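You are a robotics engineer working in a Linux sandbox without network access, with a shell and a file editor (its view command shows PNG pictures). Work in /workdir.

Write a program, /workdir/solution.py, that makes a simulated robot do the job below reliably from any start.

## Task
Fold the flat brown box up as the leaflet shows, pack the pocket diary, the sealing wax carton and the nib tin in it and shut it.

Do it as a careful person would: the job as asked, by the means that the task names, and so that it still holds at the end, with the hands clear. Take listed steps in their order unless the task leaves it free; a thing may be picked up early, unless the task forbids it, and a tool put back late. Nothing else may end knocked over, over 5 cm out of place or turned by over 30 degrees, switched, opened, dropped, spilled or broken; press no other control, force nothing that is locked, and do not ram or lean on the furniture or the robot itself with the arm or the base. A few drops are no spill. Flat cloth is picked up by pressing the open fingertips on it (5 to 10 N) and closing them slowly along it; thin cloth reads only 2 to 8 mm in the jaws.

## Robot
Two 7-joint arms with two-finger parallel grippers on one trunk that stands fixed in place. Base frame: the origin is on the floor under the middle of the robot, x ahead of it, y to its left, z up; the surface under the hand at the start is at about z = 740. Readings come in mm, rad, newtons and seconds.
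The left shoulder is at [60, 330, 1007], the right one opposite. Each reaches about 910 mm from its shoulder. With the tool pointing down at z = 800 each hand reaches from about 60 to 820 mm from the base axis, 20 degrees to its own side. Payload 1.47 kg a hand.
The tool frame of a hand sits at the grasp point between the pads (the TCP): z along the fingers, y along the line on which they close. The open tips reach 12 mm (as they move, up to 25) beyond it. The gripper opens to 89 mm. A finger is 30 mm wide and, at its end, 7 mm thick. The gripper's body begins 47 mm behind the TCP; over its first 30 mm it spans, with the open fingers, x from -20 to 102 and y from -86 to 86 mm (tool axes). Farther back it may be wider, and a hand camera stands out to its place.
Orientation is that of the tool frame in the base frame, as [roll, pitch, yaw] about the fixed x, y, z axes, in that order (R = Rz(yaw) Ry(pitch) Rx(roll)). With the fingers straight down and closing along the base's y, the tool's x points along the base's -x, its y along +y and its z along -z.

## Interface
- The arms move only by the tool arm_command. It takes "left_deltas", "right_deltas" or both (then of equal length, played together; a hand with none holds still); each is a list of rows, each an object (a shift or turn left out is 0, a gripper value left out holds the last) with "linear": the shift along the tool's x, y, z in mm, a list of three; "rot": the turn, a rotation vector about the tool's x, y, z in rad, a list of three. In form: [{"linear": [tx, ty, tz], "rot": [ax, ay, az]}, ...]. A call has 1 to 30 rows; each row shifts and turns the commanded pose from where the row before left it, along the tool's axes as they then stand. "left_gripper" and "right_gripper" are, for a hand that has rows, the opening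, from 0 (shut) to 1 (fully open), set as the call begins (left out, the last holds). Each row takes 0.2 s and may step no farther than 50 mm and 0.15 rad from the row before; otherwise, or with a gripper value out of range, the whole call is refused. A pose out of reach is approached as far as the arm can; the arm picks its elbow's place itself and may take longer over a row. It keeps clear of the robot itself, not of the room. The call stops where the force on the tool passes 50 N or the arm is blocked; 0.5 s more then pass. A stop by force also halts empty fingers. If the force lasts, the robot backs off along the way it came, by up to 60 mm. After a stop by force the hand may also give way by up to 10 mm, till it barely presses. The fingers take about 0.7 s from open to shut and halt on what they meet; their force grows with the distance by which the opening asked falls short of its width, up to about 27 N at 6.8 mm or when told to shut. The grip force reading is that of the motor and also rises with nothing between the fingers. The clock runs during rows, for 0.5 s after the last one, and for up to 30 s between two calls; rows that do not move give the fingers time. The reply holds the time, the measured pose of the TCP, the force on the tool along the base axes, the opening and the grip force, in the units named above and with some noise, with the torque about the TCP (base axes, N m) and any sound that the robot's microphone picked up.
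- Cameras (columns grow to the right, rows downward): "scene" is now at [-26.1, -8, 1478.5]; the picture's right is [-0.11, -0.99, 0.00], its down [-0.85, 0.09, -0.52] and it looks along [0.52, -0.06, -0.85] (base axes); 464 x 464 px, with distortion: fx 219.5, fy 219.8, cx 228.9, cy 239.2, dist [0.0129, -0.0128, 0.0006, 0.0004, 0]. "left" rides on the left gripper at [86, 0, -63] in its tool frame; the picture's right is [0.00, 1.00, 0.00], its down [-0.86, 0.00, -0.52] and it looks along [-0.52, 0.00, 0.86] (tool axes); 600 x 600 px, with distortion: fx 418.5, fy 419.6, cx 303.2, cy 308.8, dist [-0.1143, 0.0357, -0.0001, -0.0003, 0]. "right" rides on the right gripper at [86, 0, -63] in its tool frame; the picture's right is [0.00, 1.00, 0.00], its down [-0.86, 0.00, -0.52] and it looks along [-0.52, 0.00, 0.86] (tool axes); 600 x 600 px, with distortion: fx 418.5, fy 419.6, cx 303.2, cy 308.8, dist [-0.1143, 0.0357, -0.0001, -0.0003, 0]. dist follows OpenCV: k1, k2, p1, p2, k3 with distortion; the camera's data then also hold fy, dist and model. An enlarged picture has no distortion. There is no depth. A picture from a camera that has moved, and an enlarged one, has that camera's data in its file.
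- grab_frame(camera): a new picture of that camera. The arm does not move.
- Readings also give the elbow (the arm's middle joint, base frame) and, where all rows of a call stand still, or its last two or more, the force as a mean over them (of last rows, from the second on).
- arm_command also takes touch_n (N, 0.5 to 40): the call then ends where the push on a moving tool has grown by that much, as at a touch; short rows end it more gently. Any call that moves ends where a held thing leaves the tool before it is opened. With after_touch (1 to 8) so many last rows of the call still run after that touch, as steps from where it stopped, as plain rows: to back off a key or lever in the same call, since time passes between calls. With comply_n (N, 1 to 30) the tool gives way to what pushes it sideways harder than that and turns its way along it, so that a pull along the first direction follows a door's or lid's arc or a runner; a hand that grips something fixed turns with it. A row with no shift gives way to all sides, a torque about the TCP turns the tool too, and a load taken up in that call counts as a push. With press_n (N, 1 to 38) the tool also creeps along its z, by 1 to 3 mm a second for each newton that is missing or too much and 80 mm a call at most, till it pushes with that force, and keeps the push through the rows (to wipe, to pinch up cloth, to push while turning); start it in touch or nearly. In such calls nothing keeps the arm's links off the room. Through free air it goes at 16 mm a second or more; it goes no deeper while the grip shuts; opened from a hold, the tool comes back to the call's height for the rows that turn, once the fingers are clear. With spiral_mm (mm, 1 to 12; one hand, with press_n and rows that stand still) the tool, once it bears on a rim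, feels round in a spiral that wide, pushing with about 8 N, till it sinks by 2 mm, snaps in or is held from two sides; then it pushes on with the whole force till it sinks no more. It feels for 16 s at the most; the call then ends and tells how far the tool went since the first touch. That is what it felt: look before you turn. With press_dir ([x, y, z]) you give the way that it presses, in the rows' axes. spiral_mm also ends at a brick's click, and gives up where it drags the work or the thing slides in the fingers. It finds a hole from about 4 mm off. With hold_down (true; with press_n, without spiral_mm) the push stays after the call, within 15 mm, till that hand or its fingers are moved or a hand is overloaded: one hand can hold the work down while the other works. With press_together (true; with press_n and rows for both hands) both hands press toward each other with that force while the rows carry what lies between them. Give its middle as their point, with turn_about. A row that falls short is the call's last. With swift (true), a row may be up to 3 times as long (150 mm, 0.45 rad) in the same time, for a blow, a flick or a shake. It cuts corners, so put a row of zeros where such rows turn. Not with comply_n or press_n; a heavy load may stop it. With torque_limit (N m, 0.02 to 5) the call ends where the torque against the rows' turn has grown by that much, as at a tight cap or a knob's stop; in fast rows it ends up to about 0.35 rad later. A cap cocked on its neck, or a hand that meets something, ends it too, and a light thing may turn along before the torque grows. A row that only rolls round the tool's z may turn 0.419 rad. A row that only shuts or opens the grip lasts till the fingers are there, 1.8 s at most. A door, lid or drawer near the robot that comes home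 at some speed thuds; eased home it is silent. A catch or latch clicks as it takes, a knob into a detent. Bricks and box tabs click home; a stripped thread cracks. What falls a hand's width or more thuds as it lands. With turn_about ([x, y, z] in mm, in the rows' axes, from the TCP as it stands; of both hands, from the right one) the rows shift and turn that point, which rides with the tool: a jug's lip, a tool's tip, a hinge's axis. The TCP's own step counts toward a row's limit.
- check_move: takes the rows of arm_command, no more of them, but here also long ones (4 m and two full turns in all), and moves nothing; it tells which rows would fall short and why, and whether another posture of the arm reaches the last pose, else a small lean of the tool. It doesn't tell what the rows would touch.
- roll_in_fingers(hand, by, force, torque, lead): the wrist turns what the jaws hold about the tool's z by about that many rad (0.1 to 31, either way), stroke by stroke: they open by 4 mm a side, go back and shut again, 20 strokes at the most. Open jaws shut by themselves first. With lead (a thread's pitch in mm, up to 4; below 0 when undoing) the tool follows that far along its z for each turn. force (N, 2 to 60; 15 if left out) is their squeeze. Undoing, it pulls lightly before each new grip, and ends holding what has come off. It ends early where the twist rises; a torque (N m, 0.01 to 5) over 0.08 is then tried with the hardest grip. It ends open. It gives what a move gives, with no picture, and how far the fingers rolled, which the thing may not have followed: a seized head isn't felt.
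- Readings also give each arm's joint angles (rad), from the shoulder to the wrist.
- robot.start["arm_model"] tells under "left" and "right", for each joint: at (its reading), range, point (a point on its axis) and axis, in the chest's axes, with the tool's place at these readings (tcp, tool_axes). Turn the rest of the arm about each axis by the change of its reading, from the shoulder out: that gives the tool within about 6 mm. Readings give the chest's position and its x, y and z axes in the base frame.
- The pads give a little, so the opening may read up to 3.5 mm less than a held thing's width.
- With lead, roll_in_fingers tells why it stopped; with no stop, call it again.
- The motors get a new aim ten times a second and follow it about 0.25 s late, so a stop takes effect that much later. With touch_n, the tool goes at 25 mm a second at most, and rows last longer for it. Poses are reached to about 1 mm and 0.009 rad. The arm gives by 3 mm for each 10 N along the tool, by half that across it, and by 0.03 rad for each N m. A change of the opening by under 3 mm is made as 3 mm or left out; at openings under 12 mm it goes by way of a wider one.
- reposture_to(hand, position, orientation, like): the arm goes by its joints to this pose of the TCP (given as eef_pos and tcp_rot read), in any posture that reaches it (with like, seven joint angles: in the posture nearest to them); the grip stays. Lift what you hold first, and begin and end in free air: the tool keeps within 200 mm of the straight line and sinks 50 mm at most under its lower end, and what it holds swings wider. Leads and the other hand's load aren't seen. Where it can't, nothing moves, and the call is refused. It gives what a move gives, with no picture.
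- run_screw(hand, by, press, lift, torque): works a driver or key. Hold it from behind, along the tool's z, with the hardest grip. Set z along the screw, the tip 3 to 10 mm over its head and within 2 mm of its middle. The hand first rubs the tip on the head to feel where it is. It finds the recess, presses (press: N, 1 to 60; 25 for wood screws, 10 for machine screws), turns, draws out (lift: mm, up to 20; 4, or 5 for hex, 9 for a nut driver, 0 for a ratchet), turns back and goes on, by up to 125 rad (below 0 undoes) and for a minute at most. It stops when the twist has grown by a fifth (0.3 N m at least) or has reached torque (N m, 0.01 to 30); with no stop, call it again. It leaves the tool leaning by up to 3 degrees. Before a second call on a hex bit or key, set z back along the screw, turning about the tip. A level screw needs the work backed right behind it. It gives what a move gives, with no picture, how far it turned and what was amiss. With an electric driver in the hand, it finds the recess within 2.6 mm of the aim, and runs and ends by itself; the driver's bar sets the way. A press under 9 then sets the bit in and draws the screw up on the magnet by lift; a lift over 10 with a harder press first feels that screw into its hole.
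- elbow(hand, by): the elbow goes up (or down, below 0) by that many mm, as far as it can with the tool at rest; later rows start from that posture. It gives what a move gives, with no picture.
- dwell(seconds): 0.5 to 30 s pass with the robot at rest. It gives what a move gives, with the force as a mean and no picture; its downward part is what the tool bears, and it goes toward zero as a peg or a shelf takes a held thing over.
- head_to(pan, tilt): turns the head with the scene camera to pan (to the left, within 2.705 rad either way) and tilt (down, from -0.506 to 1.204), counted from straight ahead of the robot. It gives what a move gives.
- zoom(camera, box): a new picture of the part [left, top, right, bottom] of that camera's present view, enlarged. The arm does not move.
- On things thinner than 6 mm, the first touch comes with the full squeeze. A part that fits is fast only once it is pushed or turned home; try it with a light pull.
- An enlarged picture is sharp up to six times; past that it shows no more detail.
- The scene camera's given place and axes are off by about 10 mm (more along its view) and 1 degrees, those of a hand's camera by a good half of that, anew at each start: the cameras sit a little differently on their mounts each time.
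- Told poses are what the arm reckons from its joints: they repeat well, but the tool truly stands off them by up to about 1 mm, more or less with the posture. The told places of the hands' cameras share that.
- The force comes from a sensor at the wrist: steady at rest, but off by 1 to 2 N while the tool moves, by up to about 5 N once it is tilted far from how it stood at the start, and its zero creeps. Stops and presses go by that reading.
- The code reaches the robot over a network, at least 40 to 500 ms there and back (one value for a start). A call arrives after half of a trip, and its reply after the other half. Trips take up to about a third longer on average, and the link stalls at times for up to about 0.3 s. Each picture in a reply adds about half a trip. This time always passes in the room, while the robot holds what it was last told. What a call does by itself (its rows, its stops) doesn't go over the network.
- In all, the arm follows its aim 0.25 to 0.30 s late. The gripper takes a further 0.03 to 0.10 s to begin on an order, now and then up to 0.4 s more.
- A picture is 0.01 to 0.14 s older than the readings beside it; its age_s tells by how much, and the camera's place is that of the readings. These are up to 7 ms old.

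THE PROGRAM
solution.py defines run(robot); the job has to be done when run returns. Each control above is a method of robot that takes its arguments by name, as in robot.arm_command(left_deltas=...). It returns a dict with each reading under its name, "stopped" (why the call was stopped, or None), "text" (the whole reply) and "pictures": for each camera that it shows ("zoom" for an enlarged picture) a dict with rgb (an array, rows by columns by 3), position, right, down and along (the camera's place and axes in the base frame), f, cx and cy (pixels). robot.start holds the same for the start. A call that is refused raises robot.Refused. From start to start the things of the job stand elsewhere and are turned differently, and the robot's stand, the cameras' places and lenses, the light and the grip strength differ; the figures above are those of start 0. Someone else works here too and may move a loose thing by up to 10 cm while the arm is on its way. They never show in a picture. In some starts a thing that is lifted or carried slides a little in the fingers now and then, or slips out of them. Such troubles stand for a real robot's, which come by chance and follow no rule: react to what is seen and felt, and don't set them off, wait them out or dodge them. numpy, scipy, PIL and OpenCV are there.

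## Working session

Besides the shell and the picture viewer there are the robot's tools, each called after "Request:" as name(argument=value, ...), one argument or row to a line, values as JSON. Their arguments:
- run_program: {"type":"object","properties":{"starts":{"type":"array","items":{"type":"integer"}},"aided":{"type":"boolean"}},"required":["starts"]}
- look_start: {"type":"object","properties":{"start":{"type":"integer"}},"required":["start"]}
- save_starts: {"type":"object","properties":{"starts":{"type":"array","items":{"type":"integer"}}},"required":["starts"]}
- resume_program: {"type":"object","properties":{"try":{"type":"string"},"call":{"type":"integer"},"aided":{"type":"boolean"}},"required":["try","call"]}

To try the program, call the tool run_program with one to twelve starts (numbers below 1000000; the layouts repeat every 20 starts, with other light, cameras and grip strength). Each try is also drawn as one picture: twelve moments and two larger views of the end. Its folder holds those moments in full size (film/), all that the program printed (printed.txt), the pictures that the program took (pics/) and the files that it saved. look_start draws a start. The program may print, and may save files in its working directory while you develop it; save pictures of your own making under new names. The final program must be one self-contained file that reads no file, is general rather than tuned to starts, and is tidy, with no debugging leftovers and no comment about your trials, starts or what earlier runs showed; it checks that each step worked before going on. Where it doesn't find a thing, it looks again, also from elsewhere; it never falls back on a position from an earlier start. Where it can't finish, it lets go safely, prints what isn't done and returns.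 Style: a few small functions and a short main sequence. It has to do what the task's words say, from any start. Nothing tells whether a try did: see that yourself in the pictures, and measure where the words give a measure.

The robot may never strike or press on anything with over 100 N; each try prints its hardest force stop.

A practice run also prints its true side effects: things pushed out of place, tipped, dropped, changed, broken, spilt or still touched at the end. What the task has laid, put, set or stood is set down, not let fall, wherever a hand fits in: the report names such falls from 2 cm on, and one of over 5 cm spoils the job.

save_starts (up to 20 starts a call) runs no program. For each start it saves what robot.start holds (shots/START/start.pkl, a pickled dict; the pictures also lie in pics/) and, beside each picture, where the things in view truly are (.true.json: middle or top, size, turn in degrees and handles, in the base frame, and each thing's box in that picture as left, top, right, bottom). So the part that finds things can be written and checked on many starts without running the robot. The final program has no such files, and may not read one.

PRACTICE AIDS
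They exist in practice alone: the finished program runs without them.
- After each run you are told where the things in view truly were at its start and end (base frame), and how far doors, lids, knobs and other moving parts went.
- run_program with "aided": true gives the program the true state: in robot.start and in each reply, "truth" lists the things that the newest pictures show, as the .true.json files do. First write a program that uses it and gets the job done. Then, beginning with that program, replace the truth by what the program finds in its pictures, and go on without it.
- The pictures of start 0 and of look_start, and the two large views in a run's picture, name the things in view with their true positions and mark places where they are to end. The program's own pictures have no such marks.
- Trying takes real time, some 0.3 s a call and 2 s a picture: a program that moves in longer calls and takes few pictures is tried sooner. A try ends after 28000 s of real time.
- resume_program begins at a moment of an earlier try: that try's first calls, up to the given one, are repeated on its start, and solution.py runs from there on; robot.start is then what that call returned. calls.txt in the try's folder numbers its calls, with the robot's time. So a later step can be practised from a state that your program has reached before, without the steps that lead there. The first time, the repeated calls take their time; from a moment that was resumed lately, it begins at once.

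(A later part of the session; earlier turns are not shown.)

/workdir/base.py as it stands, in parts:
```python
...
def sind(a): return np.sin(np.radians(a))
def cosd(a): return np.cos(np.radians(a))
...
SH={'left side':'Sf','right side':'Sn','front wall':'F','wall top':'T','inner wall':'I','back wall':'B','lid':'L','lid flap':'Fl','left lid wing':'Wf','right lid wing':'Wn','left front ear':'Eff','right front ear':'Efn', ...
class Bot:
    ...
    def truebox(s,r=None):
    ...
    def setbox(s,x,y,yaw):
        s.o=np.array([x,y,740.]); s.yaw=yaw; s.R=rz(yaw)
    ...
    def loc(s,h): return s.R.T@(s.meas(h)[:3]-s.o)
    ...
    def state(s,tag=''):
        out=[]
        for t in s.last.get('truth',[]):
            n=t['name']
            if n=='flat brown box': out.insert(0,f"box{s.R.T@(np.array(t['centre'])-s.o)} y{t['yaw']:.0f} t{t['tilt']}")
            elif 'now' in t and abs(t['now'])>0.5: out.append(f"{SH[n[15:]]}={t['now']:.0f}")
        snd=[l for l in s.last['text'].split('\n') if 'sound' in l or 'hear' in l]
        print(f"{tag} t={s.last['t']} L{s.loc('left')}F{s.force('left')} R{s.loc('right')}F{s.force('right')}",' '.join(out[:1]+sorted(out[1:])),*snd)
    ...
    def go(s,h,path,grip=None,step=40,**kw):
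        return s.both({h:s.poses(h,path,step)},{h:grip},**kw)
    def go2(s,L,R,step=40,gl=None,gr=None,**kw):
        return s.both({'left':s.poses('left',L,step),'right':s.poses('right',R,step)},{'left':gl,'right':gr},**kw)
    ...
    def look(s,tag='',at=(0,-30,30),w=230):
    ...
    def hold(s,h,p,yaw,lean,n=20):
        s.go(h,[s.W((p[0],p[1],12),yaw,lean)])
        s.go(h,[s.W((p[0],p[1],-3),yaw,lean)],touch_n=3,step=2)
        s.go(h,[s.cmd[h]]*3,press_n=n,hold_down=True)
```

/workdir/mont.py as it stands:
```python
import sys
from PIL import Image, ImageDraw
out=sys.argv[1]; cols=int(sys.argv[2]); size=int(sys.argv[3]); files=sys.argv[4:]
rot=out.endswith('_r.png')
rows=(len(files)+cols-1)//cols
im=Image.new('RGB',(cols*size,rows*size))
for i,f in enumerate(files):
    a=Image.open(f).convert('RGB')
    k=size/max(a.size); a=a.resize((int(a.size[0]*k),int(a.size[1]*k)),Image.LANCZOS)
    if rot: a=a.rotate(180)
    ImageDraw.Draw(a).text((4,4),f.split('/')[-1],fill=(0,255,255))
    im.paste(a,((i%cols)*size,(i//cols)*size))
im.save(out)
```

Request:
run_program(
  starts=[0],
  aided=true,
)

```text
start 0: the program ran to its end; ended at 33 s after 19 calls; force stops 0; side effects: flat box is still touched; picture: runs/005_start0/film.png
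truly, at the start (base frame, mm): flat brown box middle [409.0, -195.0, 741.0], turned 173.0 degrees; pocket diary middle [463.0, 251.0, 752.0], turned -21.0 degrees; flat brown box inside top [409.0, -197.0, 743.0], turned 173.0 degrees; sealing wax carton middle [436.0, 181.0, 752.0], turned -21.0 degrees; nib tin middle [411.0, 117.0, 752.0], turned -21.0 degrees; order tray middle [437.0, 184.0, 745.0], turned -21.0 degrees; green cloth middle [673.0, 250.0, 761.0], its own corners [[708.0, 166.0, 763.0], [581.0, 206.0, 743.0], [641.0, 226.0, 783.0], [766.0, 237.0, 741.0]], 30% lying open; flat brown box left side middle [522.0, -210.0, 741.0], turned to 0.0 degrees (shut 90.0, open 0.0); flat brown box front wall middle [424.0, -78.0, 741.0], turned to -0.0 degrees (shut 90.0, open 0.0); flat brown box right side middle [297.0, -181.0, 741.0], turned to 0.0 degrees (shut 90.0, open 0.0); flat brown box back wall middle [394.0, -313.0, 741.0], turned to -0.0 degrees (shut 90.0, open 0.0); flat brown box wall top middle [428.0, -53.0, 741.0], turned to 0.0 degrees (shut 90.0, open 0.0); flat brown box left front ear middle [537.0, -90.0, 741.0], turned to -0.0 degrees (shut 90.0, open 0.0); flat brown box inner wall middle [431.0, -29.0, 741.0], turned to 0.0 degrees (shut 90.0, open 0.0); flat brown box left back ear middle [506.0, -326.0, 741.0], turned to 0.0 degrees (shut 90.0, open 0.0); flat brown box right front ear middle [313.0, -62.0, 741.0], turned to -0.0 degrees (shut 90.0, open 0.0)
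truly, at the end (base frame, mm): flat brown box middle [412.0, -194.0, 741.0], turned 173.0 degrees; pocket diary middle [463.0, 251.0, 752.0], turned -21.0 degrees; flat brown box inside top [412.0, -195.0, 743.0], turned 173.0 degrees; sealing wax carton middle [436.0, 181.0, 752.0], turned -21.0 degrees; nib tin middle [411.0, 117.0, 752.0], turned -21.0 degrees; flat brown box back wall middle [397.0, -311.0, 742.0], turned to 0.0 degrees (shut 90.0, open 0.0); flat brown box right side middle [300.0, -179.0, 742.0], turned to 0.1 degrees (shut 90.0, open 0.0); flat brown box right front ear middle [315.0, -60.0, 742.0], turned to 0.0 degrees (shut 90.0, open 0.0); flat brown box left back ear middle [509.0, -325.0, 742.0], turned to 0.0 degrees (shut 90.0, open 0.0); flat brown box left side middle [524.0, -208.0, 742.0], turned to 0.0 degrees (shut 90.0, open 0.0); flat brown box right back ear middle [285.0, -296.0, 742.0], turned to 0.0 degrees (shut 90.0, open 0.0); flat brown box front wall middle [427.0, -76.0, 742.0], turned to 0.0 degrees (shut 90.0, open 0.0); flat brown box lid middle [382.0, -423.0, 742.0], turned to -0.0 degrees (shut 90.0, open 0.0); flat brown box wall top middle [430.0, -52.0, 742.0], turned to -0.0 degrees (shut 90.0, open 0.0); flat brown box inner wall middle [433.0, -28.0, 742.0], turned to -0.0 degrees (shut 90.0, open 0.0); flat brown box left lid wing middle [485.0, -439.0, 742.0], turned to -0.0 degrees (shut 90.0, open 0.0)
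truly, parts that move: flat brown box left side turns from 90 (shut) to 0 (open) degrees: 0 at the start, 0 to 0 on the way, 0 at the end; flat brown box front wall turns from 90 (shut) to 0 (open) degrees: -0 at the start, -0 to -0 on the way, 0 at the end; flat brown box right side turns from 90 (shut) to 0 (open) degrees: 0 at the start, 0 to 0.1 on the way, 0.1 at the end; flat brown box back wall turns from 90 (shut) to 0 (open) degrees: -0 at the start, -0 to -0 on the way, 0 at the end; flat brown box wall top turns from 90 (shut) to 0 (open) degrees: 0 at the start, 0 to 0 on the way, -0 at the end; flat brown box left front ear turns from 90 (shut) to 0 (open) degrees: -0 at the start, -0 to -0 on the way, 0 at the end; flat brown box inner wall turns from 90 (shut) to 0 (open) degrees: 0 at the start, 0 to 0 on the way, -0 at the end; flat brown box left back ear turns from 90 (shut) to 0 (open) degrees: 0 at the start, 0 to 0 on the way, 0 at the end
{'left': array([478.4, 237.3, 950.8, 180. ,  -0. ,   0. ]), 'right': array([ 424., -184., 1027.,  180.,   -0.,   -0.])}
hold t=12.8 L[-150.6   60.6  150.7]F[-0.1 -0.   0. ] R[ 21.5 -59.1   2.7]F[-6.  -5.  21.3] box[1.  0.1 1. ] y173 t0
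table t=16.8 L[-160.5   51.2   -0.1]F[ 0.1  0.1 -0.3] R[ 21.8 -58.7   2.8]F[-4.7 -4.4 18.6] box[1.9 1.2 1. ] y173 t0
down t=17.9 L[-159.5   49.7    1.3]F[ 0.1  0.1 -0.3] R[ 21.9 -58.6   2.8]F[-4.5 -4.2 18.1] box[1.9 1.2 1. ] y173 t0
edge t=21.1 L[-147.8   49.2    1. ]F[-0.1  0.1 -0.2] R[ 22.4 -58.5   2.8]F[-4.5 -2.7 18.3] box[1.9 1.2 1. ] y173 t0
push t=22.2 L[-147.4   49.2    1.1]F[-0.5 -0.1 -0.3] R[ 22.4 -58.5   2.7]F[-3.7 -2.9 19.9] box[1.9 1.2 1. ] y173 t0
a5 t=23.4 L[-146.2   49.5    4.5]F[ 0.2  0.3 -0.4] R[ 22.5 -58.4   2.7]F[-3.8 -2.8 20.1] box[1.9 1.2 1. ] y173 t0
a10 t=24.7 L[-146.    49.3    8.8]F[ 0.1 -0.2  0.1] R[ 22.6 -58.4   2.7]F[-3.8 -2.7 19.9] box[1.9 1.2 1. ] y173 t0
a15 t=26.0 L[-145.4   49.4   12.9]F[-0.2 -0.1 -0.1] R[ 22.6 -58.3   2.7]F[-3.6 -2.6 19.7] box[1.9 1.2 1. ] y173 t0
a20 t=27.2 L[-144.1   49.4   16.1]F[-0.1 -0.1  0.1] R[ 22.7 -58.3   2.7]F[-4.  -2.9 20.2] box[2.9 1.4 1. ] y173 t0
a30 t=28.7 L[-140.7   50.3   22.9]F[-0.1 -0.  -0.4] R[ 22.7 -58.1   2.7]F[-3.8 -2.7 20.1] box[2.9 1.4 1. ] y173 t0
a45 t=30.3 L[-133.9   49.6   32. ]F[ 0.1  0.1 -0.2] R[ 22.8 -58.1   2.7]F[-3.6 -2.5 20. ] box[2.9 1.4 1. ] y173 t0
a60 t=32.0 L[-124.8   49.8   39. ]F[-0.4 -0.1 -0.1] R[ 22.8 -58.1   2.7]F[-3.4 -2.5 19.7] box[2.9 1.4 1. ] y173 t0
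end t=32.0 L[-124.8   49.8   39. ]F[-0.4 -0.1 -0.1] R[ 22.8 -58.1   2.7]F[-3.4 -2.5 19.7] box[2.9 1.4 1. ] y173 t0
```

```bash
cd /workdir; cat > body.py <<'E'
def ang(b,n):
    for t in b.last['truth']:
        if SH.get(t['name'][15:])==n: return t['now']
    return None
def run(robot):
    b=Bot(robot); b.truebox()
    W=b.W
    b.go2([W((-150,60,150),180)],[W((20,-60,150),90,(0,-10))],gl=0,gr=0)
    b.go('right',[W((20,-60,150),0,(0,-10))])
    b.hold('right',(20,-60),0,(0,-10),n=25); b.state('hold')
    for yaw,x0 in((180,-160),(270,-152)):
      for push in (1.0,2.0):
        b.go('left',[W((x0,50,60),yaw),W((x0,50,10),yaw)])
        r=b.go('left',[W((x0,50,-8),yaw)],touch_n=3,step=2)
        zt=b.loc('left')[2]
        b.go('left',[W((x0,50,zt+0.7),yaw)]); b.look(tag='down')
        r=b.go('left',[W((x0+20,50,zt+0.7),yaw)],touch_n=3,step=2); b.state('edge')
        p=b.loc('left')
        b.go('left',[W(p+[push,0,0],yaw)]); b.state('push')
        for a in (3,6,10,20):
            b.go('left',[W(p+[push+44*(1-cosd(a)),0,44*sind(a)],yaw)],step=1.5); b.state(f'a{a}')
        if ang(b,'Sn')>5: break
      else: continue
      break
    for a in (30,45,60):
        b.go('left',[W(p+[push+44*(1-cosd(a)),0,44*sind(a)],yaw)],step=3); b.state(f'a{a}')
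    q=p+[44,0,0]
    for d,z in ((-20,35),(-10,33),(0,30),(10,28),(17,25),(24,22),(30,18)):
        b.go('left',[W(q+[d,0,z],yaw)],step=3); b.state(f'd{d}')
        b.go('left',[W(q+[-35,0,z],yaw)],step=8); b.state(f'   back')
    b.look(tag='end')
    robot.dwell(seconds=20)
    b.look(tag='end')
E
cat base.py body.py > solution.py
```

```text
(no output)
```

Request:
run_program(
  starts=[0],
  aided=true,
)

```text
start 0: the program ran to its end; ended at 146 s after 65 calls; force stops 0; side effects: flat box is still touched; picture: runs/006_start0/film.png
truly, at the start (base frame, mm): flat brown box middle [409.0, -195.0, 741.0], turned 173.0 degrees; pocket diary middle [463.0, 251.0, 752.0], turned -21.0 degrees; flat brown box inside top [409.0, -197.0, 743.0], turned 173.0 degrees; sealing wax carton middle [436.0, 181.0, 752.0], turned -21.0 degrees; nib tin middle [411.0, 117.0, 752.0], turned -21.0 degrees; order tray middle [437.0, 184.0, 745.0], turned -21.0 degrees; green cloth middle [673.0, 250.0, 761.0], its own corners [[708.0, 166.0, 763.0], [581.0, 206.0, 743.0], [641.0, 226.0, 783.0], [766.0, 237.0, 741.0]], 30% lying open; flat brown box left side middle [522.0, -210.0, 741.0], turned to 0.0 degrees (shut 90.0, open 0.0); flat brown box front wall middle [424.0, -78.0, 741.0], turned to -0.0 degrees (shut 90.0, open 0.0); flat brown box right side middle [297.0, -181.0, 741.0], turned to 0.0 degrees (shut 90.0, open 0.0); flat brown box back wall middle [394.0, -313.0, 741.0], turned to -0.0 degrees (shut 90.0, open 0.0); flat brown box wall top middle [428.0, -53.0, 741.0], turned to 0.0 degrees (shut 90.0, open 0.0); flat brown box left front ear middle [537.0, -90.0, 741.0], turned to -0.0 degrees (shut 90.0, open 0.0);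 flat brown box inner wall middle [431.0, -29.0, 741.0], turned to 0.0 degrees (shut 90.0, open 0.0); flat brown box left back ear middle [506.0, -326.0, 741.0], turned to 0.0 degrees (shut 90.0, open 0.0); flat brown box right front ear middle [313.0, -62.0, 741.0], turned to -0.0 degrees (shut 90.0, open 0.0)
truly, at the end (base frame, mm): flat brown box middle [415.0, -193.0, 741.0], turned 173.0 degrees; pocket diary middle [463.0, 251.0, 752.0], turned -21.0 degrees; flat brown box inside top [414.0, -195.0, 743.0], turned 173.0 degrees; sealing wax carton middle [436.0, 181.0, 752.0], turned -21.0 degrees; nib tin middle [411.0, 117.0, 752.0], turned -21.0 degrees; flat brown box back wall middle [400.0, -311.0, 741.0], turned to 0.0 degrees (shut 90.0, open 0.0); flat brown box right side middle [302.0, -179.0, 742.0], turned to 0.0 degrees (shut 90.0, open 0.0); flat brown box right front ear middle [317.0, -60.0, 742.0], turned to 0.0 degrees (shut 90.0, open 0.0); flat brown box left back ear middle [512.0, -324.0, 742.0], turned to 0.0 degrees (shut 90.0, open 0.0); flat brown box left side middle [527.0, -207.0, 742.0], turned to 0.0 degrees (shut 90.0, open 0.0); flat brown box right back ear middle [288.0, -296.0, 742.0], turned to 0.0 degrees (shut 90.0, open 0.0); flat brown box front wall middle [429.0, -76.0, 742.0], turned to -0.0 degrees (shut 90.0, open 0.0); flat brown box lid middle [386.0, -423.0, 741.0], turned to -0.0 degrees (shut 90.0, open 0.0); flat brown box left lid wing middle [489.0, -438.0, 741.0], turned to 0.0 degrees (shut 90.0, open 0.0); flat brown box left front ear middle [542.0, -88.0, 742.0], turned to -0.0 degrees (shut 90.0, open 0.0); flat brown box right lid wing middle [283.0, -413.0, 742.0], turned to -0.0 degrees (shut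 90.0, open 0.0)
truly, parts that move: flat brown box left side turns from 90 (shut) to 0 (open) degrees: 0 at the start, 0 to 0 on the way, 0 at the end; flat brown box front wall turns from 90 (shut) to 0 (open) degrees: -0 at the start, -0 to -0 on the way, -0 at the end; flat brown box right side turns from 90 (shut) to 0 (open) degrees: 0 at the start, 0 to 1.3 on the way, 0 at the end; flat brown box back wall turns from 90 (shut) to 0 (open) degrees: -0 at the start, -0 to -0 on the way, 0 at the end; flat brown box wall top turns from 90 (shut) to 0 (open) degrees: 0 at the start, 0 to 0 on the way, -0 at the end; flat brown box left front ear turns from 90 (shut) to 0 (open) degrees: -0 at the start, -0 to -0 on the way, -0 at the end; flat brown box inner wall turns from 90 (shut) to 0 (open) degrees: 0 at the start, 0 to 0 on the way, 0 at the end; flat brown box left back ear turns from 90 (shut) to 0 (open) degrees: 0 at the start, 0 to 0 on the way, 0 at the end
.4] R[ 25.4 -57.2   2.4]F[-2.7 -2.1 24.8] box[4.7 2.6 1. ] y173 t0
a10 t=77.0 L[-133.6   49.9    7.9]F[-0.5  0.   0.1] R[ 25.4 -57.1   2.4]F[-2.6 -2.  25. ] box[4.7 2.6 1. ] y173 t0
a20 t=79.1 L[-131.6   49.4   15. ]F[0.2 0.1 0. ] R[ 25.4 -57.2   2.4]F[-2.6 -1.9 24.8] box[4.7 2.6 1. ] y173 t0
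a30 t=80.6 L[-128.1   49.8   21.9]F[-0.2 -0.   0. ] R[ 25.4 -57.2   2.4]F[-2.5 -1.8 24.6] box[4.7 2.6 1. ] y173 t0
a45 t=82.2 L[-121.6   49.2   31.6]F[-0.1  0.3 -0.2] R[ 25.4 -57.2   2.4]F[-2.6 -1.7 25.2] box[4.7 2.6 1. ] y173 t0
a60 t=83.9 L[-112.2   49.7   38. ]F[-0.3 -0.1 -0.3] R[ 25.4 -57.2   2.4]F[-2.6 -1.8 24.8] box[4.7 2.6 1. ] y173 t0
d-20 t=85.2 L[-112.3   49.5   35.1]F[-0.3 -0.   0.1] R[ 25.4 -57.2   2.4]F[-2.4 -1.8 24.6] box[4.7 2.6 1. ] y173 t0
   back t=86.4 L[-127.3   50.    34.5]F[ 0.2  0.  -0.3] R[ 25.5 -57.2   2.4]F[-2.5 -1.9 24.9] box[4.7 2.6 1. ] y173 t0
d-10 t=89.1 L[-102.    49.5   33.3]F[-0.1 -0.  -0.2] R[ 25.5 -57.2   2.4]F[-2.5 -1.9 24.6] box[4.7 2.6 1. ] y173 t0
   back t=90.9 L[-127.1   49.6   33.2]F[ 0.1 -0.4 -0.1] R[ 25.5 -57.2   2.4]F[-2.3 -1.6 24.4] box[4.7 2.6 1. ] y173 t0
d0 t=94.2 L[-92.5  49.7  31. ]F[ 0.3  0.3 -0.1] R[ 25.5 -57.1   2.4]F[-2.3 -1.7 24.5] box[4.7 2.6 1. ] y173 t0
   back t=96.1 L[-126.6   50.    31.1]F[-0.1  0.2  0. ] R[ 25.6 -57.    2.4]F[-2.  -1.8 24.2] box[4.7 2.6 1. ] y173 t0
d10 t=100.2 L[-82.6  49.8  28.8]F[-0.2 -0.2  0.2] R[ 25.6 -57.    2.4]F[-2.  -1.7 24. ] box[4.7 2.6 1. ] y173 t0
   back t=102.2 L[-127.4   49.8   29. ]F[ 0.  -0.3 -0.2] R[ 25.6 -57.    2.4]F[-1.9 -1.7 24.1] box[4.7 2.6 1. ] y173 t0
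d17 t=106.7 L[-75.7  49.6  25.1]F[-0.3 -0.  -0.4] R[ 25.7 -57.    2.4]F[-2.2 -1.7 24.4] box[4.7 2.6 1. ] y173 t0
   back t=109.0 L[-127.4   49.9   24.9]F[ 0.3 -0.1 -0.2] R[ 25.7 -57.    2.4]F[-1.9 -1.7 23.6] box[4.7 2.6 1. ] y173 t0
d24 t=113.8 L[-68.7  49.4  22.7]F[-0.3  0.3 -0.3] R[ 25.7 -57.    2.4]F[-2.  -1.7 24.3] box[4.7 2.6 1. ] y173 t0
   back t=116.3 L[-127.5   49.3   23.6]F[0.1 0.2 0.1] R[ 25.7 -56.9   2.4]F[-1.8 -1.5 24. ] box[4.7 2.6 1. ] y173 t0
d30 t=121.5 L[-61.6  49.6  18.2]F[ 0.   0.  -0.1] R[ 25.8 -56.9   2.4]F[-1.7 -1.4 24.2] box[4.7 2.6 1. ] y173 t0
   back t=124.2 L[-126.3   49.6   18.6]F[-0.   0.3 -0.3] R[ 25.8 -56.9   2.4]F[-1.8 -1.5 24. ] box[4.7 2.6 1. ] y173 t0
end t=124.2 L[-126.3   49.6   18.6]F[-0.   0.3 -0.3] R[ 25.8 -56.9   2.4]F[-1.8 -1.5 24. ] box[4.7 2.6 1. ] y173 t0
end t=124.2 L[-126.3   49.6   18.6]F[-0.   0.3 -0.3] R[ 25.8 -56.9   2.4]F[-1.8 -1.5 24. ] box[5.7 2.7 1. ] y173 t0
```

```bash
cd /workdir; head -32 runs/006_start0/printed.txt; ls runs/006_start0/pics/*.png
```

```text
hold t=12.3 L[-151.1   60.3  150.7]F[-0.3 -0.2 -0.2] R[ 21.2 -59.7   2.4]F[-9.9 -6.4 27.7] box[1.  0.1 1. ] y173 t0
down t=17.6 L[-159.4   50.1    0.3]F[-0.1  0.2  0. ] R[ 21.9 -59.3   2.5]F[-7.5 -4.5 24.1] box[2.  0.3 1. ] y173 t0
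edge t=20.8 L[-147.4   50.2    0.8]F[-0.3 -0.   0. ] R[ 22.6 -59.    2.3]F[-6.5 -3.7 23.3] box[2.  0.3 1. ] y173 t0
push t=21.8 L[-147.2   50.3    0.8]F[-0.9 -0.   0.2] R[ 22.7 -59.    2.3]F[-6.2 -3.7 23.1] box[2.  0.3 1. ] y173 t0
a3 t=23.2 L[-146.9   50.4    2.8]F[-2.  -0.1 -0.3] R[ 22.8 -58.9   2.3]F[-7.  -4.7 26. ] box[3.  0.4 1. ] y173 t0
a6 t=24.5 L[-145.8   49.8    5.6]F[-0.2 -0.1 -0.2] R[ 23.  -58.7   2.3]F[-6.7 -4.3 25.7] box[2.9 1.4 1. ] y173 t0
a10 t=25.9 L[-145.7   50.     8.1]F[ 0.1 -0.2 -0.3] R[ 23.  -58.5   2.2]F[-6.4 -4.1 25.7] box[2.9 1.4 1. ] y173 t0
a20 t=28.0 L[-144.1   50.3   15.2]F[0.1 0.1 0.1] R[ 23.1 -58.4   2.2]F[-6.  -3.8 25.4] box[2.9 1.4 1. ] y173 t0
down t=33.0 L[-159.7   50.1    0.3]F[-0.3 -0.1 -0.4] R[ 23.6 -58.1   2.3]F[-5.2 -3.4 24.6] box[2.9 1.4 1. ] y173 t0
edge t=36.4 L[-146.1   50.2    0.5]F[ 0.1  0.  -0.6] R[ 23.8 -58.    2.3]F[-4.8 -3.1 24.3] box[3.8 1.5 1. ] y173 t0
push t=37.4 L[-145.9   50.4    0.5]F[-3.2  0.4  0. ] R[ 23.9 -58.    2.3]F[-4.5 -3.  24. ] box[3.8 1.5 1. ] y173 t0
a3 t=38.7 L[-145.7   50.4    1.3]F[-3.4  1.4 -1.2] R[ 24.  -58.    2.3]F[-4.1 -2.8 23.8] box[3.8 1.5 1. ] y173 t0 Sn=1
a6 t=40.0 L[-143.1   50.2    5.7]F[ 0.   0.  -0.5] R[ 24.1 -57.8   2.3]F[-4.  -3.1 24. ] box[3.8 1.5 1. ] y173 t0 Sn=1
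a10 t=41.5 L[-143.2   50.     8.2]F[-0.3 -0.2  0. ] R[ 24.1 -57.8   2.5]F[-3.9 -2.7 23.7] box[3.8 1.5 1. ] y173 t0 Sn=1
a20 t=43.5 L[-142.3   50.3   15.6]F[-0.2 -0.  -0.3] R[ 24.2 -57.7   2.5]F[-3.7 -2.8 23.4] box[3.8 1.5 1. ] y173 t0 Sn=1
down t=50.8 L[-151.9   49.7   -0.2]F[-0.4  0.2 -0.1] R[ 24.5 -57.5   2.5]F[-4.1 -2.7 26. ] box[3.8 1.5 1. ] y173 t0 Sn=1
edge t=54.5 L[-136.9   49.4   -0.3]F[-0.4 -0.1 -0.4] R[ 24.9 -57.5   2.4]F[-3.9 -2.6 25.9] box[4.8 1.6 1. ] y173 t0 Sn=1
push t=55.6 L[-136.7   49.4   -0.4]F[-1.7 -0.1 -0.8] R[ 24.9 -57.5   2.4]F[-3.7 -2.7 25.9] box[4.8 1.6 1. ] y173 t0
a3 t=57.7 L[-136.    49.6    2.2]F[-0.1 -0.2  0.2] R[ 25.  -57.3   2.4]F[-3.4 -2.3 25.5] box[4.8 1.6 1. ] y173 t0
a6 t=59.8 L[-134.6   49.     5.1]F[0.4 0.1 0.2] R[ 25.1 -57.3   2.4]F[-3.5 -2.3 25.9] box[4.8 1.6 1. ] y173 t0
a10 t=61.2 L[-134.2   49.5    7.7]F[ 0.2  0.2 -0.2] R[ 25.2 -57.3   2.4]F[-3.3 -2.2 25.4] box[4.7 2.6 1. ] y173 t0
a20 t=63.3 L[-132.2   49.4   15.3]F[-0.   0.1 -0.2] R[ 25.2 -57.2   2.4]F[-3.2 -2.1 25.2] box[4.7 2.6 1. ] y173 t0
down t=68.3 L[-152.1   49.4    0.1]F[-0.  -0.4  0.1] R[ 25.3 -57.2   2.4]F[-2.9 -2.  24.9] box[4.7 2.6 1. ] y173 t0
edge t=72.0 L[-135.2   49.     2.1]F[ 1.2 -0.2  2.3] R[ 25.4 -57.2   2.4]F[-2.9 -2.1 25.1] box[4.7 2.6 1. ] y173 t0
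push t=73.0 L[-135.1   49.2    1.6]F[-2.5  0.5  3.5] R[ 25.4 -57.2   2.4]F[-2.6 -1.9 24.8] box[4.7 2.6 1. ] y173 t0
a3 t=74.3 L[-134.2   49.5    2.7]F[-0.4  0.   0.1] R[ 25.4 -57.2   2.4]F[-2.7 -2.  24.9] box[4.7 2.6 1. ] y173 t0
a6 t=75.6 L[-133.4   49.4    5.5]F[-0.3 -0.1 -0.4] R[ 25.4 -57.2   2.4]F[-2.7 -2.1 24.8] box[4.7 2.6 1. ] y173 t0
a10 t=77.0 L[-133.6   49.9    7.9]F[-0.5  0.   0.1] R[ 25.4 -57.1   2.4]F[-2.6 -2.  25. ] box[4.7 2.6 1. ] y173 t0
a20 t=79.1 L[-131.6   49.4   15. ]F[0.2 0.1 0. ] R[ 25.4 -57.2   2.4]F[-2.6 -1.9 24.8] box[4.7 2.6 1. ] y173 t0
a30 t=80.6 L[-128.1   49.8   21.9]F[-0.2 -0.   0. ] R[ 25.4 -57.2   2.4]F[-2.5 -1.8 24.6] box[4.7 2.6 1. ] y173 t0
a45 t=82.2 L[-121.6   49.2   31.6]F[-0.1  0.3 -0.2] R[ 25.4 -57.2   2.4]F[-2.6 -1.7 25.2] box[4.7 2.6 1. ] y173 t0
a60 t=83.9 L[-112.2   49.7   38. ]F[-0.3 -0.1 -0.3] R[ 25.4 -57.2   2.4]F[-2.6 -1.8 24.8] box[4.7 2.6 1. ] y173 t0
runs/006_start0/pics/000_left.png
runs/006_start0/pics/000_right.png
runs/006_start0/pics/000_scene.png
runs/006_start0/pics/012_zoom.png
runs/006_start0/pics/024_zoom.png
runs/006_start0/pics/037_zoom.png
runs/006_start0/pics/050_zoom.png
runs/006_start0/pics/083_zoom.png
runs/006_start0/pics/086_zoom.png
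```

```bash
cd /workdir; cat > body.py <<'E'
def ang(b,n):
    for t in b.last['truth']:
        if SH.get(t['name'][15:])==n: return t['now']
    return None
def run(robot):
    b=Bot(robot); b.setbox(450,-150,0)
    W=b.W
    # left camera looks level along -y at the right fingers
    b.go2([W((0,200,250),270,(0,40)),W((0,150,250),270,(0,58.7))],[W((0,0,250),90)],gl=1,gr=0)
    pic=robot.grab_frame(camera='left')['pictures']['left']
    print(pic['position'],pic['along'])
    c=pic['position']
    for yaw,g in((90,0),(0,0),(0,0.3),(0,1)):
        b.go('right',[np.r_[c[0],c[1]-200,c[2]-10,yaw,0,0]],grip=g)
        b.go('right',[b.cmd['right']]*4)
        print(b.last['right_eef_pos'],b.last['right_width'])
        robot.zoom(camera='left',box=[150,80,450,380])
E
cat base.py body.py > solution.py
```

```text
(no output)
```

Request:
run_program(
  starts=[0],
)

```text
start 0: the program ran to its end; ended at 22 s after 14 calls; force stops 0; side effects: none; picture: runs/007_start0/film.png
truly, at the start (base frame, mm): flat brown box middle [409.0, -195.0, 741.0], turned 173.0 degrees; pocket diary middle [463.0, 251.0, 752.0], turned -21.0 degrees; flat brown box inside top [409.0, -197.0, 743.0], turned 173.0 degrees; sealing wax carton middle [436.0, 181.0, 752.0], turned -21.0 degrees; nib tin middle [411.0, 117.0, 752.0], turned -21.0 degrees; order tray middle [437.0, 184.0, 745.0], turned -21.0 degrees; green cloth middle [673.0, 250.0, 761.0], its own corners [[708.0, 166.0, 763.0], [581.0, 206.0, 743.0], [641.0, 226.0, 783.0], [766.0, 237.0, 741.0]], 30% lying open; flat brown box left side middle [522.0, -210.0, 741.0], turned to 0.0 degrees (shut 90.0, open 0.0); flat brown box front wall middle [424.0, -78.0, 741.0], turned to -0.0 degrees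 (shut 90.0, open 0.0); flat brown box right side middle [297.0, -181.0, 741.0], turned to 0.0 degrees (shut 90.0, open 0.0); flat brown box back wall middle [394.0, -313.0, 741.0], turned to -0.0 degrees (shut 90.0, open 0.0); flat brown box wall top middle [428.0, -53.0, 741.0], turned to 0.0 degrees (shut 90.0, open 0.0); flat brown box left front ear middle [537.0, -90.0, 741.0], turned to -0.0 degrees (shut 90.0, open 0.0); flat brown box inner wall middle [431.0, -29.0, 741.0], turned to 0.0 degrees (shut 90.0, open 0.0); flat brown box left back ear middle [506.0, -326.0, 741.0], turned to 0.0 degrees (shut 90.0, open 0.0); flat brown box right front ear middle [313.0, -62.0, 741.0], turned to -0.0 degrees (shut 90.0, open 0.0)
truly, at the end (base frame, mm): flat brown box middle [409.0, -195.0, 741.0], turned 173.0 degrees; pocket diary middle [463.0, 251.0, 752.0], turned -21.0 degrees; flat brown box inside top [409.0, -197.0, 743.0], turned 173.0 degrees; sealing wax carton middle [436.0, 181.0, 752.0], turned -21.0 degrees; nib tin middle [411.0, 117.0, 752.0], turned -21.0 degrees; flat brown box inner wall middle [431.0, -29.0, 741.0], turned to 0.0 degrees (shut 90.0, open 0.0); flat brown box wall top middle [428.0, -53.0, 741.0], turned to 0.0 degrees (shut 90.0, open 0.0); flat brown box front wall middle [424.0, -78.0, 741.0], turned to -0.0 degrees (shut 90.0, open 0.0); flat brown box left front ear middle [537.0, -90.0, 741.0], turned to -0.0 degrees (shut 90.0, open 0.0); flat brown box right front ear middle [313.0, -62.0, 741.0], turned to -0.0 degrees (shut 90.0, open 0.0); order tray middle [437.0, 184.0, 745.0], turned -21.0 degrees; flat brown box left side middle [522.0, -210.0, 741.0], turned to 0.0 degrees (shut 90.0, open 0.0); flat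 brown box right side middle [297.0, -181.0, 741.0], turned to 0.0 degrees (shut 90.0, open 0.0); green cloth middle [673.0, 250.0, 761.0], its own corners [[708.0, 166.0, 763.0], [581.0, 206.0, 743.0], [641.0, 226.0, 783.0], [766.0, 237.0, 741.0]], 30% lying open; flat brown box back wall middle [394.0, -313.0, 741.0], turned to -0.0 degrees (shut 90.0, open 0.0); flat brown box left back ear middle [506.0, -326.0, 741.0], turned to 0.0 degrees (shut 90.0, open 0.0)
truly, parts that move: flat brown box left side turns from 90 (shut) to 0 (open) degrees: 0 at the start, 0 to 0 on the way, 0 at the end; flat brown box front wall turns from 90 (shut) to 0 (open) degrees: -0 at the start, -0 to -0 on the way, -0 at the end; flat brown box right side turns from 90 (shut) to 0 (open) degrees: 0 at the start, 0 to 0 on the way, 0 at the end; flat brown box back wall turns from 90 (shut) to 0 (open) degrees: -0 at the start, -0 to -0 on the way, -0 at the end; flat brown box wall top turns from 90 (shut) to 0 (open) degrees: 0 at the start, 0 to 0 on the way, 0 at the end; flat brown box left front ear turns from 90 (shut) to 0 (open) degrees: -0 at the start, -0 to -0 on the way, -0 at the end; flat brown box inner wall turns from 90 (shut) to 0 (open) degrees: 0 at the start, 0 to 0 on the way, 0 at the end; flat brown box left back ear turns from 90 (shut) to 0 (open) degrees: 0 at the start, 0 to 0 on the way, 0 at the end
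[ 450.4   29.6 1109.5] [-0.  -0.5 -0.9]
[450.4, -170.8, 1124.3] 0.0
[450.4, -170.4, 1124.2] 0.0
[450.4, -170.4, 1124.2] 26.8
[450.4, -170.4, 1124.2] 88.8
```

```bash
cd /workdir; cat > body.py <<'E'
def run(robot):
    b=Bot(robot); b.setbox(450,-150,0)
    W=b.W
    b.go2([W((0,260,290),270,(0,40)),W((0,260,290),270,(0,90))],[W((0,0,250),90)],gl=1,gr=0)
    pic=robot.grab_frame(camera='left')['pictures']['left']
    print(pic['position'],pic['along'])
    c=pic['position']+pic['along']*230+pic['down']*0
    for yaw,g in((90,0),(0,0),(0,0.3),(0,1)):
        b.go('right',[np.r_[c,yaw,0,-31.3]],grip=g)
        b.go('right',[b.cmd['right']]*4)
        print(b.last['right_eef_pos'],b.last['right_width'])
        robot.zoom(camera='left',box=[220,180,390,350] if g<1 else [150,60,450,360])
E
cat base.py body.py > solution.py
```

```text
(no output)
```

Request:
run_program(
  starts=[0],
)

```text
start 0: the program ran to its end; ended at 23 s after 14 calls; force stops 0; side effects: none; picture: runs/008_start0/film.png
truly, at the start (base frame, mm): flat brown box middle [409.0, -195.0, 741.0], turned 173.0 degrees; pocket diary middle [463.0, 251.0, 752.0], turned -21.0 degrees; flat brown box inside top [409.0, -197.0, 743.0], turned 173.0 degrees; sealing wax carton middle [436.0, 181.0, 752.0], turned -21.0 degrees; nib tin middle [411.0, 117.0, 752.0], turned -21.0 degrees; order tray middle [437.0, 184.0, 745.0], turned -21.0 degrees; green cloth middle [673.0, 250.0, 761.0], its own corners [[708.0, 166.0, 763.0], [581.0, 206.0, 743.0], [641.0, 226.0, 783.0], [766.0, 237.0, 741.0]], 30% lying open; flat brown box left side middle [522.0, -210.0, 741.0], turned to 0.0 degrees (shut 90.0, open 0.0); flat brown box front wall middle [424.0, -78.0, 741.0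], turned to -0.0 degrees (shut 90.0, open 0.0); flat brown box right side middle [297.0, -181.0, 741.0], turned to 0.0 degrees (shut 90.0, open 0.0); flat brown box back wall middle [394.0, -313.0, 741.0], turned to -0.0 degrees (shut 90.0, open 0.0); flat brown box wall top middle [428.0, -53.0, 741.0], turned to 0.0 degrees (shut 90.0, open 0.0); flat brown box left front ear middle [537.0, -90.0, 741.0], turned to -0.0 degrees (shut 90.0, open 0.0); flat brown box inner wall middle [431.0, -29.0, 741.0], turned to 0.0 degrees (shut 90.0, open 0.0); flat brown box left back ear middle [506.0, -326.0, 741.0], turned to 0.0 degrees (shut 90.0, open 0.0); flat brown box right front ear middle [313.0, -62.0, 741.0], turned to -0.0 degrees (shut 90.0, open 0.0)
truly, at the end (base frame, mm): flat brown box middle [409.0, -195.0, 741.0], turned 173.0 degrees; pocket diary middle [463.0, 251.0, 752.0], turned -21.0 degrees; flat brown box inside top [409.0, -197.0, 743.0], turned 173.0 degrees; sealing wax carton middle [436.0, 181.0, 752.0], turned -21.0 degrees; nib tin middle [411.0, 117.0, 752.0], turned -21.0 degrees; flat brown box inner wall middle [431.0, -29.0, 741.0], turned to 0.0 degrees (shut 90.0, open 0.0); flat brown box wall top middle [428.0, -53.0, 741.0], turned to 0.0 degrees (shut 90.0, open 0.0); flat brown box front wall middle [424.0, -78.0, 741.0], turned to -0.0 degrees (shut 90.0, open 0.0); order tray middle [437.0, 184.0, 745.0], turned -21.0 degrees; flat brown box left front ear middle [537.0, -90.0, 741.0], turned to -0.0 degrees (shut 90.0, open 0.0); flat brown box right front ear middle [313.0, -62.0, 741.0], turned to -0.0 degrees (shut 90.0, open 0.0); flat brown box left side middle [522.0, -210.0, 741.0], turned to 0.0 degrees (shut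 90.0, open 0.0); flat brown box right side middle [297.0, -181.0, 741.0], turned to 0.0 degrees (shut 90.0, open 0.0); green cloth middle [673.0, 250.0, 761.0], its own corners [[708.0, 166.0, 763.0], [581.0, 206.0, 743.0], [641.0, 226.0, 783.0], [766.0, 237.0, 741.0]], 30% lying open; flat brown box back wall middle [394.0, -313.0, 741.0], turned to -0.0 degrees (shut 90.0, open 0.0); flat brown box left back ear middle [506.0, -326.0, 741.0], turned to 0.0 degrees (shut 90.0, open 0.0)
truly, parts that move: flat brown box left side turns from 90 (shut) to 0 (open) degrees: 0 at the start, 0 to 0 on the way, 0 at the end; flat brown box front wall turns from 90 (shut) to 0 (open) degrees: -0 at the start, -0 to -0 on the way, -0 at the end; flat brown box right side turns from 90 (shut) to 0 (open) degrees: 0 at the start, 0 to 0 on the way, 0 at the end; flat brown box back wall turns from 90 (shut) to 0 (open) degrees: -0 at the start, -0 to -0 on the way, -0 at the end; flat brown box wall top turns from 90 (shut) to 0 (open) degrees: 0 at the start, 0 to 0 on the way, 0 at the end; flat brown box left front ear turns from 90 (shut) to 0 (open) degrees: -0 at the start, -0 to -0 on the way, -0 at the end; flat brown box inner wall turns from 90 (shut) to 0 (open) degrees: 0 at the start, 0 to 0 on the way, 0 at the end; flat brown box left back ear turns from 90 (shut) to 0 (open) degrees: 0 at the start, 0 to 0 on the way, 0 at the end
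[ 450.8  197.4 1116.6] [-0.  -0.9 -0.5]
[450.4, -12.5, 1018.9] 0.0
[450.9, -11.7, 1018.4] 0.0
[450.9, -11.7, 1018.4] 26.8
[450.9, -11.7, 1018.4] 88.8
```

```bash
cd /workdir; python3 mont.py pics/grip.png 2 700 runs/008_start0/pics/*zoom.png; cat runs/008_start0/pics/*zoom.json
```

```text
{"position": [450.8, 197.4, 1116.7], "right": [-1.0, 0.0031, -0.0024], "down": [0.0037, 0.5208, -0.8537], "along": [-0.0014, -0.8537, -0.5208], "f": 1454.7, "cx": 293.5, "cy": 454.8, "age_s": 0.03}{"position": [450.8, 197.4, 1116.7], "right": [-1.0, 0.0031, -0.0024], "down": [0.0037, 0.5208, -0.8537], "along": [-0.0014, -0.8537, -0.5208], "f": 1454.7, "cx": 293.5, "cy": 454.8, "age_s": 0.041}{"position": [450.8, 197.4, 1116.7], "right": [-1.0, 0.0031, -0.0024], "down": [0.0037, 0.5207, -0.8537], "along": [-0.0014, -0.8537, -0.5207], "f": 1454.7, "cx": 293.5, "cy": 454.8, "age_s": 0.028}{"position": [450.8, 197.4, 1116.7], "right": [-1.0, 0.0031, -0.0024], "down": [0.0037, 0.5208, -0.8537], "along": [-0.0014, -0.8537, -0.5208], "f": 794.5, "cx": 306.2, "cy": 498.7, "age_s": 0.033}
```

View /workdir/pics/grip.png

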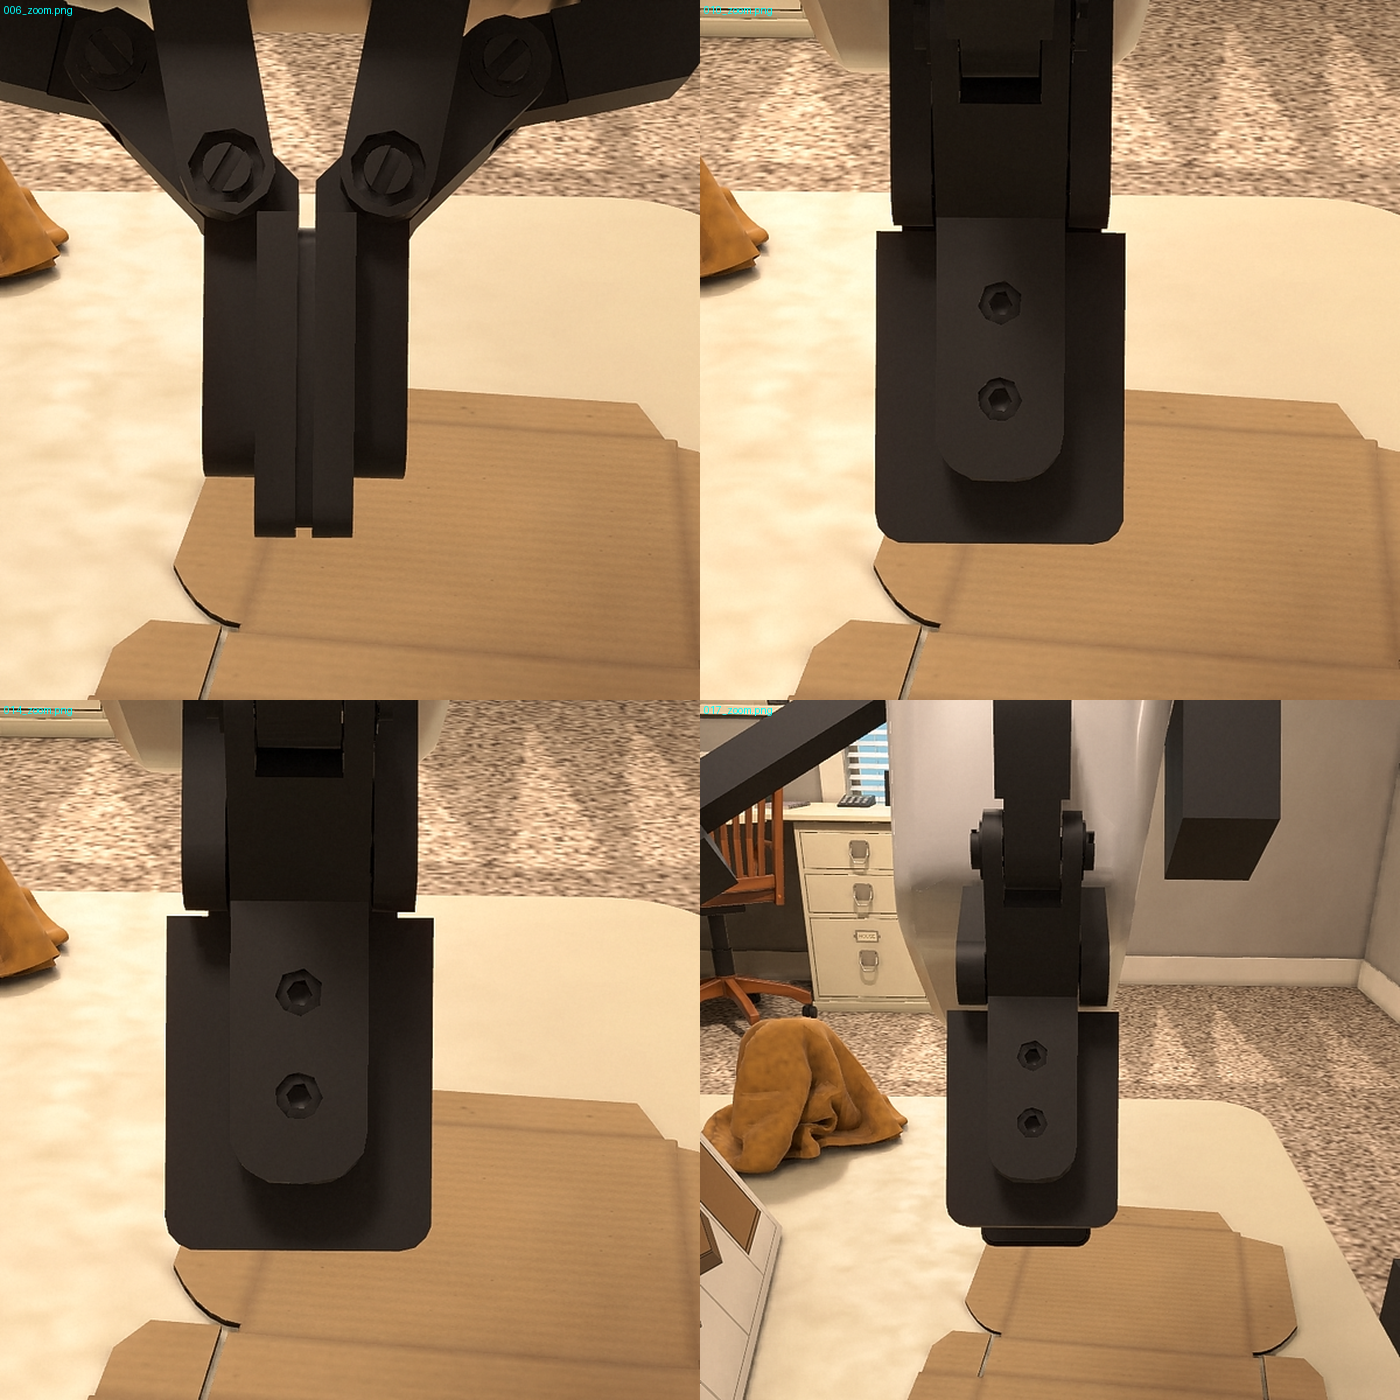

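```bash
cd /workdir; cat > body.py <<'E'
def ang(b,n):
    for t in b.last['truth']:
        if SH.get(t['name'][15:])==n: return t['now']
    return None
def run(robot):
    b=Bot(robot); b.truebox()
    W=b.W
    b.go2([W((-150,60,150),270)],[W((20,-60,150),90,(0,-10))],gl=0.5,gr=0)
    b.go('right',[W((20,-60,150),0,(0,-10))])
    b.hold('right',(20,-60),0,(0,-10),n=25); b.state('hold')
    yaw=270; ln=(-8,0); x0=-122
    for push in (3,5,7):
        b.go('left',[W((x0,50,60),yaw,ln),W((x0,50,12),yaw,ln)])
        r=b.go('left',[W((x0,50,-8),yaw,ln)],touch_n=3,step=2); b.state('table')
        zt=b.loc('left')[2]
        b.go('left',[W((x0,50,zt+0.5),yaw,ln)]); b.look(tag='down')
        r=b.go('left',[W((x0+20,50,zt+0.5),yaw,ln)],touch_n=3,step=2); b.state('edge')
        p=b.loc('left')
        b.go('left',[W(p+[push,0,0],yaw,ln)]); b.state('push')
        for a in (5,10,20):
            b.go('left',[W(p+[push+44*(1-cosd(a)),0,44*sind(a)],yaw,ln)],step=1.5); b.state(f'a{a}')
        if ang(b,'Sn')>8: break
    for a in (30,45,60):
        b.go('left',[W(p+[push+44*(1-cosd(a)),0,44*sind(a)],yaw,ln)],step=3); b.state(f'a{a}')
    b.look(tag='60')
    q=p+[44,0,0]
    b.go('left',[W(q+[-25,0,32],yaw,ln)],step=3,grip=1)
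    q=q+[22,0,0]
    for d,z in ((-20,35),(-10,33),(0,30),(10,28),(17,25),(24,22),(30,18)):
        b.go('left',[W(q+[d,0,z-5],yaw,ln)],step=5); b.state(f'd{d}')
        b.go('left',[W(q+[-30,0,z-5],yaw,ln)],step=12); b.state(f'   back')
    b.look(tag='end')
    robot.dwell(seconds=20)
    b.look(tag='end')
E
cat base.py body.py > solution.py
```

```text
(no output)
```

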